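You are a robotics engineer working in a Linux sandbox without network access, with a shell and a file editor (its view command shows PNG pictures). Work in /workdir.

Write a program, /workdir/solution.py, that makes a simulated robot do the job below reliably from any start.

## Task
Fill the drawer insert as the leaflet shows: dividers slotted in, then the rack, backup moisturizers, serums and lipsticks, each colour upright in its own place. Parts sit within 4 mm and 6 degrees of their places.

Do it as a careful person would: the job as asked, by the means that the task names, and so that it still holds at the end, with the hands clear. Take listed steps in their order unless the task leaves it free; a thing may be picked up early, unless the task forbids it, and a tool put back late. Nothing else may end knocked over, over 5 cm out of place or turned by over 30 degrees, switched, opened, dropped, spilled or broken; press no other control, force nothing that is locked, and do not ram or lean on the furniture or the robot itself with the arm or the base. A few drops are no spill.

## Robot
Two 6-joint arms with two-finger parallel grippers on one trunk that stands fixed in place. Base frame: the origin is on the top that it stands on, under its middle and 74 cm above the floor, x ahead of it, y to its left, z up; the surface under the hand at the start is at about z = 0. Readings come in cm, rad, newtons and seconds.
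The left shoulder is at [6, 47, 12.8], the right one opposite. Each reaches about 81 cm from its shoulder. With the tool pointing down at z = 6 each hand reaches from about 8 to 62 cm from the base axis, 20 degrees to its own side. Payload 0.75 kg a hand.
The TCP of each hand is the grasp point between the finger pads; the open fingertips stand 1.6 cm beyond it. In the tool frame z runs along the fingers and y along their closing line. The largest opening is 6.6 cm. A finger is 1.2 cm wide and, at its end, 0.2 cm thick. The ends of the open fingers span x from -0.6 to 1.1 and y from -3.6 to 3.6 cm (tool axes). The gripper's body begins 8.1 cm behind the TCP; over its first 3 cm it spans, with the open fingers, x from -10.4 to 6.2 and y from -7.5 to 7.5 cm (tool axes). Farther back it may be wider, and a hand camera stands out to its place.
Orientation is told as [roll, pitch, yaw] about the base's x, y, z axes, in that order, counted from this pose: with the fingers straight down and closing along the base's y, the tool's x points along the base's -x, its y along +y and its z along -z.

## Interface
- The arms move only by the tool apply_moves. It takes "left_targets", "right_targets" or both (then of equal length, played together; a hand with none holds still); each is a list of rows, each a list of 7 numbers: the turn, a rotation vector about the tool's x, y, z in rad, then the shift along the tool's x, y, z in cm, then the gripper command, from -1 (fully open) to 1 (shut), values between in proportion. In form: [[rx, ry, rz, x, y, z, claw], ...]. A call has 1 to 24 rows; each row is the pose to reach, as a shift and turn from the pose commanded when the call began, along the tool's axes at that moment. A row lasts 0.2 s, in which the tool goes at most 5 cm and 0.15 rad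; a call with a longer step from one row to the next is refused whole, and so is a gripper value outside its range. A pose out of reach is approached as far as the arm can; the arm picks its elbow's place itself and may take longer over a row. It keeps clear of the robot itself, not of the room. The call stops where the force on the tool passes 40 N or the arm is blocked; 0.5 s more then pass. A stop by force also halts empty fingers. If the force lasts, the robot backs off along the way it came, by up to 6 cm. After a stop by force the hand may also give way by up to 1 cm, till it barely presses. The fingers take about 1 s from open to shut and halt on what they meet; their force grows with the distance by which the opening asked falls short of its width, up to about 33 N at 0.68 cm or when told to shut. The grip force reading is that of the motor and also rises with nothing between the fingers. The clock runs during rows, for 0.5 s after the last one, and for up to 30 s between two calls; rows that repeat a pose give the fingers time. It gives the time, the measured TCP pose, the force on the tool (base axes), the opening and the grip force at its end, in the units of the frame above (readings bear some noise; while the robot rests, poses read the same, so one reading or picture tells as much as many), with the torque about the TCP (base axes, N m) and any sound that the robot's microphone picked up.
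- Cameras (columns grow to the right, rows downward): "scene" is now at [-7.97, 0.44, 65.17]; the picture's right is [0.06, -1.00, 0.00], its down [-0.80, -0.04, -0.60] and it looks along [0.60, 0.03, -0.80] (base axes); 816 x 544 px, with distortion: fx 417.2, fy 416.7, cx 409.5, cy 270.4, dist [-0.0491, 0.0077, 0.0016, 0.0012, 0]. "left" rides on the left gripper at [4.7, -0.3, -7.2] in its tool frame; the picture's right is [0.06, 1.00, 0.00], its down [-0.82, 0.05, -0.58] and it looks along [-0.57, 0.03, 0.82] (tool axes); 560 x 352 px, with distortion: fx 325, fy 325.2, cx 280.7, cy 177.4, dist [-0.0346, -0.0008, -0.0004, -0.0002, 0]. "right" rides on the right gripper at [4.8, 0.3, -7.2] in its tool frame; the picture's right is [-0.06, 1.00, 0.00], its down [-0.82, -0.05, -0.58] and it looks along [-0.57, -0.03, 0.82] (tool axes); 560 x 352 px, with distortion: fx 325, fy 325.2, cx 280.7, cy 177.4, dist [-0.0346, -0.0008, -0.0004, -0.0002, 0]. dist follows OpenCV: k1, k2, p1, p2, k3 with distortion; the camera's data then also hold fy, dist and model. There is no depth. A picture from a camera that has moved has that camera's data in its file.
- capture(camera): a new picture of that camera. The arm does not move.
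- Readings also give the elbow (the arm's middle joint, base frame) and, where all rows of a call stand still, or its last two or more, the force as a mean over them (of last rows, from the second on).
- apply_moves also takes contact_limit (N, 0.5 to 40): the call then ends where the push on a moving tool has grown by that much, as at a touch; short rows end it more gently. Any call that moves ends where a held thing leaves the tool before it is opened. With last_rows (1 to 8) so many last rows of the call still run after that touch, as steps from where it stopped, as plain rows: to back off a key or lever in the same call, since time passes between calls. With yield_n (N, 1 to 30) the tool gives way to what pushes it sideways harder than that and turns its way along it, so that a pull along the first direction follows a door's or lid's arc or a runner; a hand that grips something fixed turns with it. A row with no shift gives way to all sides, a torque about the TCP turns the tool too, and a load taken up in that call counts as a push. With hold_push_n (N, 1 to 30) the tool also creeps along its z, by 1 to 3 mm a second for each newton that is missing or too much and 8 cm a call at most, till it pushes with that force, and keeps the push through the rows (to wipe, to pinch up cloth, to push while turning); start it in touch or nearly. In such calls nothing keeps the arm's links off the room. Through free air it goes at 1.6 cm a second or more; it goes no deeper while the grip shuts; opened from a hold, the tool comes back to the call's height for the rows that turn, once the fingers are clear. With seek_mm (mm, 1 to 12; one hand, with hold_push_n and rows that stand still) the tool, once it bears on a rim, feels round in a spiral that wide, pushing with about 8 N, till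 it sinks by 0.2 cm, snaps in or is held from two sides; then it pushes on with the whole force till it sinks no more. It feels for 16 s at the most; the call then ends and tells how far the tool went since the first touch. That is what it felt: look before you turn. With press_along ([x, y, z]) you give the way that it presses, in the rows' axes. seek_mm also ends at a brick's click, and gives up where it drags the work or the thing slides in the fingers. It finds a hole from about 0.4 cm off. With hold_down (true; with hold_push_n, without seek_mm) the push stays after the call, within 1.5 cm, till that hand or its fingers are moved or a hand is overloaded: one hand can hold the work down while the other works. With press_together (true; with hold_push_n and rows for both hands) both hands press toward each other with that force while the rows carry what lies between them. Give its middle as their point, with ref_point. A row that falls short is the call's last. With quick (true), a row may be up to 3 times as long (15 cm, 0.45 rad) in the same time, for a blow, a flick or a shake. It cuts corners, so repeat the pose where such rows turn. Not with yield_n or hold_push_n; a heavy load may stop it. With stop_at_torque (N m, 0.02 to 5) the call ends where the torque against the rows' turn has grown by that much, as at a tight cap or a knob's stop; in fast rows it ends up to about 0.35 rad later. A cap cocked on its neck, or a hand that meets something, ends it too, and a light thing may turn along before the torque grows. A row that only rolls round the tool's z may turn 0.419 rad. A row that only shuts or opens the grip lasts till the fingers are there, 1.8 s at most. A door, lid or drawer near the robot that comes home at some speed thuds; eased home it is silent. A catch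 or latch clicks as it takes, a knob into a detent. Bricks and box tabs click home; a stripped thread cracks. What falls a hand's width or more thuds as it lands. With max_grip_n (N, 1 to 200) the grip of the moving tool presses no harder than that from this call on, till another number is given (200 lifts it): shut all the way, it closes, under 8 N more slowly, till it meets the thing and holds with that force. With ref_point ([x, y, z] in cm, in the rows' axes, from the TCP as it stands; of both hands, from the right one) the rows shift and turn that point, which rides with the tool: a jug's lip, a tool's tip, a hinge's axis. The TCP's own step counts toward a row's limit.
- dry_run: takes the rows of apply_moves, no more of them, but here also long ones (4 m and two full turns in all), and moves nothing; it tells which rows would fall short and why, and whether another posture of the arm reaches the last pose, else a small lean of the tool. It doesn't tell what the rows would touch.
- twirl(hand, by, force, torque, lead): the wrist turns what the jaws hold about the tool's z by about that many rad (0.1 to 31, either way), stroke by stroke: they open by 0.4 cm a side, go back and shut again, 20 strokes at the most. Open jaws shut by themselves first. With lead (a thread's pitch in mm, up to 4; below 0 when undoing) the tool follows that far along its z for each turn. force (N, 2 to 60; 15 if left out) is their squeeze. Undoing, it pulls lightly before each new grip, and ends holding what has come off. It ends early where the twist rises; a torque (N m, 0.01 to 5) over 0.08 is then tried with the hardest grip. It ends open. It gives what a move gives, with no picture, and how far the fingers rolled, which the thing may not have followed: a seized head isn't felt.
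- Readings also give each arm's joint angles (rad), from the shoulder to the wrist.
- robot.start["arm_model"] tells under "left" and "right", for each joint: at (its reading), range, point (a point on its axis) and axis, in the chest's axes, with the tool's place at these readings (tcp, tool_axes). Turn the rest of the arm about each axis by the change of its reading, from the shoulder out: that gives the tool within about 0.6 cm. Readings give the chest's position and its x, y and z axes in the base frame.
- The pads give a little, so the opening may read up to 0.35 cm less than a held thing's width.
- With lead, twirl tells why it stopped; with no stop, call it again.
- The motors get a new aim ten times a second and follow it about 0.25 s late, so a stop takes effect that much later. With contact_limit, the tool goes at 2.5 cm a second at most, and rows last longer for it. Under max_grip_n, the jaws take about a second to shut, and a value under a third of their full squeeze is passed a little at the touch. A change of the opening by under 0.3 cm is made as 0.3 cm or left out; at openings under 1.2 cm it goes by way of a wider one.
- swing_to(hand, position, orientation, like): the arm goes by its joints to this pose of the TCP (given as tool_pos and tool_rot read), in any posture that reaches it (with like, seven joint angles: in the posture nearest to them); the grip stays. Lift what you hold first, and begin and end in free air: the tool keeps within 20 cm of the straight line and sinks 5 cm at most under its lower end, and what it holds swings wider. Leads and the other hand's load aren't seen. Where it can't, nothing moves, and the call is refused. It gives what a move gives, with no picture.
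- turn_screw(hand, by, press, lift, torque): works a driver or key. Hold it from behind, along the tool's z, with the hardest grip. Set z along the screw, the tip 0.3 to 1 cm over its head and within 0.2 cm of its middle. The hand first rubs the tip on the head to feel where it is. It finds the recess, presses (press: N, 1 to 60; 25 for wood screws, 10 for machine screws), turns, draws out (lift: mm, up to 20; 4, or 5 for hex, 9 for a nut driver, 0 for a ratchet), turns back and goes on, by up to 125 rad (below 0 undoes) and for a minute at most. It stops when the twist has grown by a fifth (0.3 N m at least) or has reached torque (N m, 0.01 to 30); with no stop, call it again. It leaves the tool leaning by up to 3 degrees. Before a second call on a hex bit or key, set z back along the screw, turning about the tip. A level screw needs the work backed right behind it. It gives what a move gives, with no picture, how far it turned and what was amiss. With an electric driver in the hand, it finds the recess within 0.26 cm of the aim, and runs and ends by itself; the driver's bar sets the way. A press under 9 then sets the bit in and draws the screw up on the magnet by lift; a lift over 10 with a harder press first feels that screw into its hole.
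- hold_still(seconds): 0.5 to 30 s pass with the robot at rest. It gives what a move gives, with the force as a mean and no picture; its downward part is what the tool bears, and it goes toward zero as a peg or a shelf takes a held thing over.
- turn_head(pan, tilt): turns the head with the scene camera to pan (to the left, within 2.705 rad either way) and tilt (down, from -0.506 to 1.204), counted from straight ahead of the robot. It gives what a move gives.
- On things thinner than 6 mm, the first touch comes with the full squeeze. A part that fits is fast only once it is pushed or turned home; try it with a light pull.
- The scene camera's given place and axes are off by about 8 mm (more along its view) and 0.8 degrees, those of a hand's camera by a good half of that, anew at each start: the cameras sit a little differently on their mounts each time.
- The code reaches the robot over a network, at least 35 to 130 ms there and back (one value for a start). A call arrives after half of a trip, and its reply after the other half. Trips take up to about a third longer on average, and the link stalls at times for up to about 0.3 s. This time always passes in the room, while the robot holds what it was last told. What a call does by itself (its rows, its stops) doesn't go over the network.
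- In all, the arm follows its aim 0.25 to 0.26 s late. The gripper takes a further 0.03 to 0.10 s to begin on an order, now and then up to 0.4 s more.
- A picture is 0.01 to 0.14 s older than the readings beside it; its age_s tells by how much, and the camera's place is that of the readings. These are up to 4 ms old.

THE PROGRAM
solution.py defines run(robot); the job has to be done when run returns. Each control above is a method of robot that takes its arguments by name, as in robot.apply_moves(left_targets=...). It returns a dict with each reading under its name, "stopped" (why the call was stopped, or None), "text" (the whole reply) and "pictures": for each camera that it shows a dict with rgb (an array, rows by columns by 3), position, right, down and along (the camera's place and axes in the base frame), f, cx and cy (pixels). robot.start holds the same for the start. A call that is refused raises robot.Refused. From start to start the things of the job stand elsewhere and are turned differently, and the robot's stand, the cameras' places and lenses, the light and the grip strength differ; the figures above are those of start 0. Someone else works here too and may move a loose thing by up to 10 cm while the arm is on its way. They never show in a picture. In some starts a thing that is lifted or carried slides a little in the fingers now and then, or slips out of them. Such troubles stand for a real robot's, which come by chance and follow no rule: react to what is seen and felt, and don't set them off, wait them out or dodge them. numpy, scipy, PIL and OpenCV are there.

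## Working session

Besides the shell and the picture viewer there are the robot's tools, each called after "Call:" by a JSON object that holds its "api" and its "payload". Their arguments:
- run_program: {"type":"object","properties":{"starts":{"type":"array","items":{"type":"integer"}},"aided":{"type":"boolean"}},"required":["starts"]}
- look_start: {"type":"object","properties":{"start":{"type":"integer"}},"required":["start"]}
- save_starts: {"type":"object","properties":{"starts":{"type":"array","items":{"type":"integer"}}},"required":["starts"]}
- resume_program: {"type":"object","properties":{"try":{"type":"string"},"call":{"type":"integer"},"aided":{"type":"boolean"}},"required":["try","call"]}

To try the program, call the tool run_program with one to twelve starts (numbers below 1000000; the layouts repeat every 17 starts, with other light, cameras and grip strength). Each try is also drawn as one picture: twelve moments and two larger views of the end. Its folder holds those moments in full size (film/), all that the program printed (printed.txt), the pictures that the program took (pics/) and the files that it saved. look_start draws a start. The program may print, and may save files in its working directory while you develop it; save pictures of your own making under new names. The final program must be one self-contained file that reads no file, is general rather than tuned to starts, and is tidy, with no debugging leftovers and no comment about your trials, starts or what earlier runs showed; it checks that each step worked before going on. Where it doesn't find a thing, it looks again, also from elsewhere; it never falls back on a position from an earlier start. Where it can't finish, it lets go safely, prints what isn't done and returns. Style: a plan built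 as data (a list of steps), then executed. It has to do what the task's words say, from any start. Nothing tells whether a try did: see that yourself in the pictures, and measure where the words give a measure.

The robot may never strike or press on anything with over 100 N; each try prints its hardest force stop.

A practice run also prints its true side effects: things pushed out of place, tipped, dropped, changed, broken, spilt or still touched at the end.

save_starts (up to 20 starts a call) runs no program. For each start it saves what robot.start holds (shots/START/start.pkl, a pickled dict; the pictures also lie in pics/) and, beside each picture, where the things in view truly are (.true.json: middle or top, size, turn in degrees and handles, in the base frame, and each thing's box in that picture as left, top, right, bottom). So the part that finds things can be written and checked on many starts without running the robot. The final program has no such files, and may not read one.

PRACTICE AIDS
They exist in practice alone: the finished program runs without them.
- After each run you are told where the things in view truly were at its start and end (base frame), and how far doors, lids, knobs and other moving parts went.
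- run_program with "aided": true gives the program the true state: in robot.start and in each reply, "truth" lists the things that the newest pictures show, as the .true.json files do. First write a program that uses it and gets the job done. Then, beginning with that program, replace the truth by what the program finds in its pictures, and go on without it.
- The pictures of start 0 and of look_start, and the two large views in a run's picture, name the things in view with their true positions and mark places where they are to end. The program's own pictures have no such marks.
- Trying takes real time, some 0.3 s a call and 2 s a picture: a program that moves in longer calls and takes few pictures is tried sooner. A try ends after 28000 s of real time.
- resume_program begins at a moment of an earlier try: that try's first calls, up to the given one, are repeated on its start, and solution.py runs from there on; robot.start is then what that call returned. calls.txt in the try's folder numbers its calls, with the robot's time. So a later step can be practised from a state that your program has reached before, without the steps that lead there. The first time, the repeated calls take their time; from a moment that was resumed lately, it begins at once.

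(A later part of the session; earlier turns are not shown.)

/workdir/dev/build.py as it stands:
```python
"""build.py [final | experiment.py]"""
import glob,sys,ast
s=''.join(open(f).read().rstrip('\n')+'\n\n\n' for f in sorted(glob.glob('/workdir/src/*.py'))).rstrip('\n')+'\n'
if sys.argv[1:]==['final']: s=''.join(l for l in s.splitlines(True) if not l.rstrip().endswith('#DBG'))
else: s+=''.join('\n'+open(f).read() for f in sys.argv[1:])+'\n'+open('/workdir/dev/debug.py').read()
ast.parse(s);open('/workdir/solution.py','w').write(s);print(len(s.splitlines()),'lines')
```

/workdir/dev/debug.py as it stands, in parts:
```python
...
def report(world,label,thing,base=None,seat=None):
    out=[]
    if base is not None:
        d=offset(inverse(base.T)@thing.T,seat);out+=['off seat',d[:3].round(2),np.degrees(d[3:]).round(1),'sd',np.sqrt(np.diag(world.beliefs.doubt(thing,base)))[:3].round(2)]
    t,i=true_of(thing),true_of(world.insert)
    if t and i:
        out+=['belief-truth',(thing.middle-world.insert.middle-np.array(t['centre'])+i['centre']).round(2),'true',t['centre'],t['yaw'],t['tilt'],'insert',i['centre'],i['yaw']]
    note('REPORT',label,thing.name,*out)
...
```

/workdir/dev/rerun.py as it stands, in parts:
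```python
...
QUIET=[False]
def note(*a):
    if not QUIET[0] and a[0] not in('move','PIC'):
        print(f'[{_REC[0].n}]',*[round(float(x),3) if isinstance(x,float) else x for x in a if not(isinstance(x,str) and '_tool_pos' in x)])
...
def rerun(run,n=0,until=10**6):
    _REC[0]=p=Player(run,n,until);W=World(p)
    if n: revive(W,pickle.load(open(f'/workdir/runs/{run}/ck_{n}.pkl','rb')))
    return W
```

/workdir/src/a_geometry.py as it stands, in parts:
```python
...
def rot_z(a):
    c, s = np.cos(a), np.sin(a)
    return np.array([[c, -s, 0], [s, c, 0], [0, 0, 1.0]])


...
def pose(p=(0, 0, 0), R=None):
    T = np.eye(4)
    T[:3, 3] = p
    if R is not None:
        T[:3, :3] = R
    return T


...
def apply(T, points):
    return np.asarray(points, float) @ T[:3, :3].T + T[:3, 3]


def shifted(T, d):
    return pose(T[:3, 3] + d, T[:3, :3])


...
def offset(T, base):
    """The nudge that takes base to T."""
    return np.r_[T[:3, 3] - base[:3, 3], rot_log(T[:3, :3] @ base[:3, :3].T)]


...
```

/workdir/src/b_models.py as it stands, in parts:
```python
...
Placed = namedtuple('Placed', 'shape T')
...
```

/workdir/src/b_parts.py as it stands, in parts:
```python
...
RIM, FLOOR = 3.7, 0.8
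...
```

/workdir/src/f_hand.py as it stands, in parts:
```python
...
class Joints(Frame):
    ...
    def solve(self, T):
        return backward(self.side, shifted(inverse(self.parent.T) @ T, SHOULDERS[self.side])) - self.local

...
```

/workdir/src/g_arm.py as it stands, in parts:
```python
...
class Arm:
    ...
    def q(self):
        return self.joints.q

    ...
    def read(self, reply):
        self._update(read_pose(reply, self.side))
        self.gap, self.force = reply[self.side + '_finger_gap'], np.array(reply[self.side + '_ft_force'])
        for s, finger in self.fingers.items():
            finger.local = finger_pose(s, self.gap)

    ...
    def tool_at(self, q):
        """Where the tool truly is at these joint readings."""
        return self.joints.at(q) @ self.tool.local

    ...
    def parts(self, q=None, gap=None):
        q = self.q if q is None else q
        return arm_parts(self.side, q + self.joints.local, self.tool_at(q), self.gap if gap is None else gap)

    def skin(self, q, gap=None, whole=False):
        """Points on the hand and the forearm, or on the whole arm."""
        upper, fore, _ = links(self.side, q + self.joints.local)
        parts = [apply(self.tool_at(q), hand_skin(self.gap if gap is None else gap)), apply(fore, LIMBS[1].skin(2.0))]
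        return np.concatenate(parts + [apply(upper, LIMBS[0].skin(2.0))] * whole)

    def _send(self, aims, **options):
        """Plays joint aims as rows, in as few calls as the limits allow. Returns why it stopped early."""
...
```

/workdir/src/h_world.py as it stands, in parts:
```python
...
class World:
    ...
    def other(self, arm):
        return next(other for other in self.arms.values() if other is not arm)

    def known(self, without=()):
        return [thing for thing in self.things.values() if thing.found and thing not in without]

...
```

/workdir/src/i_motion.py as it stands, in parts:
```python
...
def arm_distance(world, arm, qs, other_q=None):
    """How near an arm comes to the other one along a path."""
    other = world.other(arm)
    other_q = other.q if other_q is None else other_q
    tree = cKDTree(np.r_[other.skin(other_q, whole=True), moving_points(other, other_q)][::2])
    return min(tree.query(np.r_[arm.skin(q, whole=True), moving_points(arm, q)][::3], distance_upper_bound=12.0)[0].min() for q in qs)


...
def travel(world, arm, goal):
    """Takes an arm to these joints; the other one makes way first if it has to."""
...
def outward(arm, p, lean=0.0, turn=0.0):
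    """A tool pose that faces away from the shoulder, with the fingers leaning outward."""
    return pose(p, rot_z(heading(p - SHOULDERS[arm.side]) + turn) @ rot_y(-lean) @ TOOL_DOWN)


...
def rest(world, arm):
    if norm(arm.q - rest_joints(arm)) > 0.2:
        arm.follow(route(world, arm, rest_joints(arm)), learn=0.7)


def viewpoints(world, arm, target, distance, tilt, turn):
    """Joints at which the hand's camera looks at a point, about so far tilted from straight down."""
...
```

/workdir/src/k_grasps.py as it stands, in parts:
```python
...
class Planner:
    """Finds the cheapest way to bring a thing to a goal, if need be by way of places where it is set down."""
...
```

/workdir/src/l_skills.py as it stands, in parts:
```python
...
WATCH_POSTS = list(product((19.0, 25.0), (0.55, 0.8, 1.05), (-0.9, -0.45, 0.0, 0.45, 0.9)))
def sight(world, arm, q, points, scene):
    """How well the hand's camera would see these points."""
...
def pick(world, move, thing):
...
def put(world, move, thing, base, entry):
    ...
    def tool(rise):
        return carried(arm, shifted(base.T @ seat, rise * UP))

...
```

```bash
cd /workdir; cat > dev/x_noise.py <<'E'
def run(robot):
    world=World(robot)
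    for arm in world.arms.values(): rest(world,arm)
    for side,p,lean in(('left',(42,6,15),0.0),('left',(25,25,15),0.0),('right',(40,-4,15),.3),('right',(25,-20,15),0.0)):
        arm=world.arms[side];T=outward(arm,np.array(p,float),lean);travel(world,arm,arm.solve(T))
        def go(ds,**o):
            arm._send([arm.solve(shifted(T,np.array(d,float))) for d in ds],**o);e=offset(arm.tool.T,T)
            return np.r_[10*rot_z(-arm.q[0])@e[:3],1000*(arm.aim-arm.q)]
        up=[(0,0,.7),(0,0,1.5),(0,0,1.5)];down=[(0,0,z) for z in(1.1,.7,.4,.15,0)]
        for name,ds,o in(('plain',up+down,{}),('repeat',up+down+[(0,0,0)]*5,{}),('limit',up+down,dict(contact_limit=30)),('creep',up+down+[(0,0,-.01*k) for k in range(1,6)],{})):
            r=np.array([go(ds,**o) for _ in range(7)]);note('NOISE',side,p,name,r.mean(0).round(1),r.std(0).round(1))
        r=np.array([go([(0,0,-.01*k)]) for k in range(1,8)]);note('NOISE tiny',r.mean(0).round(1),r.std(0).round(1))
        r=np.array([go([(0,0,-.07)]*2) for k in range(1,8)]);note('NOISE zero',r.mean(0).round(1),r.std(0).round(1))
        r=np.array([go([(0,0,-.3*k+.15),(0,0,-.3*k)])+[0,0,3*k,0,0,0,0,0,0] for k in range(1,8)]);note('NOISE steps',r.mean(0).round(1),r.std(0).round(1))
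        rest(world,arm)
E
python3 dev/build.py dev/x_noise.py
```

```text
1973 lines
```

Call:
{"api": "run_program", "payload": {"starts": [3]}}

```text
start 3: the program ran to its end; ended at 415 s after 206 calls; force stops 0; side effects: none; picture: runs/011_start3/film.png
truly, at the start (base frame, cm): drawer insert middle [39.7, 5.4, 2.8], turned -90.0 degrees; long divider middle [25.2, 5.4, 2.3], turned -90.0 degrees; long divider middle [21.8, 5.4, 2.3], turned -90.0 degrees; short divider middle [43.6, -14.1, 2.3], turned 0.0 degrees; short divider middle [43.6, -17.6, 2.3], turned 0.0 degrees; short divider middle [43.6, -21.1, 2.3], turned 0.0 degrees; backup moisturizer middle [23.6, 47.8, 3.3], turned 9.0 degrees; backup moisturizer middle [37.7, 30.5, 3.3], turned 9.0 degrees; backup moisturizer middle [42.1, 47.6, 3.3], turned -87.0 degrees; backup moisturizer middle [41.1, 38.0, 3.3], turned -92.0 degrees; face serum middle [13.5, 26.3, 1.8], turned -91.0 degrees; face serum middle [44.3, 25.8, 5.4], turned 167.0 degrees; face serum middle [31.6, 44.8, 5.4], turned -118.0 degrees; face serum middle [15.7, 18.8, 4.5], turned 167.0 degrees; lipstick rack middle [28.6, -36.0, 3.0], turned -6.0 degrees; lipstick middle [25.5, -21.5, 4.6], turned -10.0 degrees
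truly, at the end (base frame, cm): drawer insert middle [39.7, 5.4, 2.8], turned -90.0 degrees; long divider middle [25.2, 5.4, 2.3], turned -90.0 degrees; long divider middle [21.8, 5.4, 2.3], turned -90.0 degrees; short divider middle [43.6, -14.1, 2.3], turned 0.0 degrees; short divider middle [43.6, -17.6, 2.3], turned 0.0 degrees; short divider middle [43.6, -21.1, 2.3], turned 0.0 degrees; backup moisturizer middle [23.6, 47.8, 3.3], turned 9.0 degrees; backup moisturizer middle [37.7, 30.5, 3.3], turned 9.0 degrees; backup moisturizer middle [42.1, 47.6, 3.3], turned -87.0 degrees; backup moisturizer middle [41.1, 38.0, 3.3], turned -92.0 degrees; face serum middle [13.5, 26.3, 1.8], turned -91.0 degrees; face serum middle [44.3, 25.8, 5.4], turned 167.0 degrees; face serum middle [31.6, 44.8, 5.4], turned -118.0 degrees; face serum middle [15.7, 18.8, 4.5], turned 167.0 degrees; lipstick rack middle [28.6, -36.0, 3.0], turned -6.0 degrees; lipstick middle [25.5, -21.5, 4.6], turned -10.0 degrees
```

```bash
cd /workdir; grep NOISE runs/011_start3/notes.txt | sed 's/  */ /g; s/\[ /[/g; s/NOISE//'
```

```text
[10]  left (42, 6, 15) plain [0.2 1.5 -9.3 -3.5 -19.4 4.5 2.3 -4.1 -1.8] [0.5 0.6 2.1 1. 1.9 6.5 0.7 2.6 0.4]
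[17]  left (42, 6, 15) repeat [0.5 1.9 -6.5 -4. -17.2 9.6 1.6 -6.8 -1.6] [0.5 0.1 1.5 0.2 1.1 6.3 0.5 2.7 0.1]
[24]  left (42, 6, 15) limit [0.6 2. -7.3 -4.3 -21.3 14.7 1.8 -10.2 -1.8] [0.3 0.1 3.2 0.3 2.2 8.2 0.4 5.4 0.2]
[31]  left (42, 6, 15) creep [0.4 2. -8.5 -4. -19.2 8.4 1.1 -6.2 -1.6] [0.7 0.1 2.5 0.5 2.8 10.7 1. 5.5 0.4]
[38]  tiny [0.5 1.9 -9.2 -3.4 -20.5 8.1 -0. -5.9 -1.2] [0.3 0.1 0.7 0.1 0.8 3.3 0. 1.5 0.1]
[45]  zero [0.1 1.9 -9.1 -3.4 -18.8 6. -0.2 -6.1 -1.2] [0.1 0. 0.1 0.1 0.7 1. 0.4 0.6 0. ]
[52]  steps [-0.2 2. -11.2 -3.6 -23. 4.7 -0. -5.4 -1.3] [0.4 0.1 1.7 0.2 1.4 4.1 0. 2.5 0.2]
[61]  left (25, 25, 15) plain [0.1 0.8 3.6 -2.6 8.4 3.9 0. -4.1 -3.2] [0.5 0.5 1. 1.7 3.5 2.5 0. 1.7 1.7]
[68]  left (25, 25, 15) repeat [-0.2 1. 3.2 -3.4 8.3 2.7 0. -3.6 -4. ] [0.7 0.5 0.8 1.7 0.8 2.5 0. 2.4 1.7]
[75]  left (25, 25, 15) limit [-0.2 0.8 3.7 -3.9 10.3 2.4 1.8 -3.2 -4.7] [0.5 0.2 0.5 1. 1.9 2. 0.7 1.2 0.8]
[82]  left (25, 25, 15) creep [-0.3 0.6 3.1 -3.5 9.8 2.7 2.1 -4.1 -4.2] [0.4 0.1 0.5 0.3 1.9 1.7 0. 1.7 0.7]
[89]  tiny [-0.2 0.5 2.5 -3.2 7.1 2.8 2.1 -4.1 -3.7] [0.2 0. 0.1 0.1 0.4 0.5 0. 1.3 0.5]
[96]  zero [-0.6 0.6 2. -3.3 7.3 1.9 2.1 -5. -2.9] [0.1 0.1 0.3 0.2 0.5 0.6 0. 0.6 0.4]
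[103]  steps [-0.4 0.5 4.1 -3. 11.9 2.2 2.1 -4.4 -4. ] [0.5 0.1 0.3 0.5 1.3 1.7 0. 1.1 0.8]
[112]  right (40, -4, 15) plain [2.1 -0.5 2.6 1.3 -3.6 13.4 -1.4 -4.5 1.1] [0.4 0.4 0.9 0.4 0.8 2.7 1. 2.4 0.4]
[119]  right (40, -4, 15) repeat [2.2 -0.5 0.7 1.7 -6.2 11.9 -2.4 -2.7 1.7] [0.2 0. 0.5 0.1 0.7 1.8 0.1 1.8 0.5]
[126]  right (40, -4, 15) limit [2.1 -0.2 -0.3 1. -7.8 11.6 -2.2 -3.1 1.1] [0.4 0.4 1.4 0.8 1. 3.7 0.3 2.5 0.9]
[133]  right (40, -4, 15) creep [2.5 0.4 -0.6 -0.1 -8.6 13.6 -1.8 -3.4 -0.3] [0.3 0.1 0.5 0.2 0.6 1.4 0.1 0.8 0.3]
[140]  tiny [2.3 0.1 -1.8 0.3 -9.3 10.5 -1. -1.1 -0.2] [0.1 0.1 0.4 0.2 0.4 1.3 0.3 1.3 0.2]
[147]  zero [1.8 0. -3.2 0.5 -9.4 7.3 -1.6 -0.1 0.3] [0.2 0.1 0.2 0.4 0.4 0.9 0.7 1.1 0.6]
[154]  steps [1.9 -0.2 0.6 1.1 -5.1 9.8 -2.1 -2.3 1. ] [0.6 0.1 2.2 0.3 2.1 3.7 0.4 2.6 0.5]
[163]  right (25, -20, 15) plain [2. -0.6 1.7 2.4 -4.6 11.1 -1.2 -5.9 7.2] [0.5 0.5 0.5 2. 0.7 2.1 1. 1.7 2.3]
[170]  right (25, -20, 15) repeat [1.8 -0.8 1.3 3.6 -4.6 9.7 -2.1 -5.2 8.5] [0.2 0.1 0.3 0.4 0.3 1.1 0. 1.3 0.4]
[177]  right (25, -20, 15) limit [1.5 -0.4 1.3 2.4 -4.1 9.3 -2.1 -6.1 7.4] [0.3 0.5 0.5 1.5 0.4 1.6 0. 1.1 1.5]
[184]  right (25, -20, 15) creep [1.2 -0.6 0.4 3. -3.5 7.2 -1.9 -4.3 7.8] [0.4 0.5 0.6 1.4 0.5 1.6 0.4 0.7 1.5]
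[191]  tiny [1.3 -0.8 0.2 3.5 -4.6 7.5 -2.1 -4.6 8.5] [0.2 0.1 0.3 0.2 0.3 0.2 0. 1. 0.2]
[198]  zero [1.6 -0.8 -0.8 3.6 -6.2 6.6 -2.1 -2.2 8.6] [0.1 0. 0.2 0.1 0.5 0.6 0. 0.7 0.1]
[205]  steps [1.9 -0.7 2.1 3.4 -2.7 10.6 -2.1 -6.2 7.6] [0.3 0.2 0.5 0.5 1.6 1.4 0. 1.1 1.1]
```

```bash
cd /workdir
cat > dev/t34.py <<'E'
exec(open('/workdir/dev/rerun.py').read())
W=rerun('010_start19',96);QUIET[0]=True
def post_watcher(world, worker, tools):
    watcher, thing = world.other(worker), worker.load
    T, joints = tools[0] @ thing.local, [worker.solve(tool) for tool in tools]
    points = apply(T, thing.shape.skin(1.5))
    scene = [Placed(t.shape, T if t is thing else t.T) for t in world.known([world.mat])] + worker.parts(joints[0])
    print('now',sight(world,watcher,watcher.q,points,scene),len(points))
    for how in WATCH_POSTS:
      for q in islice(viewpoints(world, watcher, apply(T, thing.shape.middle), *how), 1):
        print(how,watcher.tool_at(q)[:3,3].round(),round(sight(world,watcher,q,points,scene),1),round(arm_distance(world, worker, joints + [worker.q], q),1))
    raise End
thing=W.things['long divider 1']
move=Planner(W,thing).move(thing.T,W.insert.T@pose((-3.24,0,FLOOR),rot_z(np.pi/2)))
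settle0=settle
try: pick(W,move,thing);put(W,move,thing,W.insert,2.9)
except End as e: print(e)
E
export OMP_NUM_THREADS=1; python3 dev/t34.py
```

```text
now 0.0 180
(19.0, 0.55, -0.9) [29.  5. 14.] 10.9 0.1
(19.0, 0.55, -0.45) [30.  2. 14.] 7.8 0.1
(19.0, 0.55, 0.0) [31. -2. 21.] 8.7 0.1
(19.0, 0.55, 0.45) [33. -3. 21.] 0.0 0.2
(19.0, 0.55, 0.9) [38. -1. 14.] 4.2 0.1
(19.0, 0.8, -0.9) [29.  5. 13.] 13.5 0.2
(19.0, 0.8, -0.45) [30.  2. 13.] 19.3 0.1
(19.0, 0.8, 0.0) [32. -1. 13.] 12.4 0.1
(19.0, 0.8, 0.45) [35. -2. 13.] 9.7 0.1
(19.0, 0.8, 0.9) [38. -2. 13.] 7.4 0.1
(19.0, 1.05, -0.9) [27.  4. 11.] 12.9 0.2
(19.0, 1.05, -0.45) [28.  1. 11.] 18.3 0.1
(19.0, 1.05, 0.0) [31. -2. 11.] 20.7 0.1
(19.0, 1.05, 0.45) [35. -3. 11.] 10.8 0.1
(19.0, 1.05, 0.9) [39. -5. 12.] 13.4 0.1
(25.0, 0.55, -0.9) [27.  5. 17.] 10.6 0.1
(25.0, 0.55, -0.45) [27. -0. 19.] 11.3 0.1
(25.0, 0.55, 0.0) [31. -2. 20.] 8.8 0.1
(25.0, 0.55, 0.45) [33. -3. 20.] 0.0 0.2
(25.0, 0.55, 0.9) [39. -5. 19.] 4.9 0.1
(25.0, 0.8, -0.9) [24.  4. 17.] 13.9 0.2
(25.0, 0.8, -0.45) [26. -1. 17.] 18.9 0.2
(25.0, 0.8, 0.0) [30. -4. 17.] 12.6 0.1
(25.0, 0.8, 0.45) [34. -6. 17.] 2.8 0.1
(25.0, 0.8, 0.9) [40. -6. 17.] 9.0 0.1
(25.0, 1.05, -0.9) [22.  4. 14.] 14.1 0.7
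(25.0, 1.05, -0.45) [24. -2. 14.] 19.8 1.6
(25.0, 1.05, 0.0) [28. -6. 14.] 21.1 0.2
(25.0, 1.05, 0.45) [34. -9. 14.] 11.9 0.0
(25.0, 1.05, 0.9) [40. -8. 14.] 14.5 0.4
```

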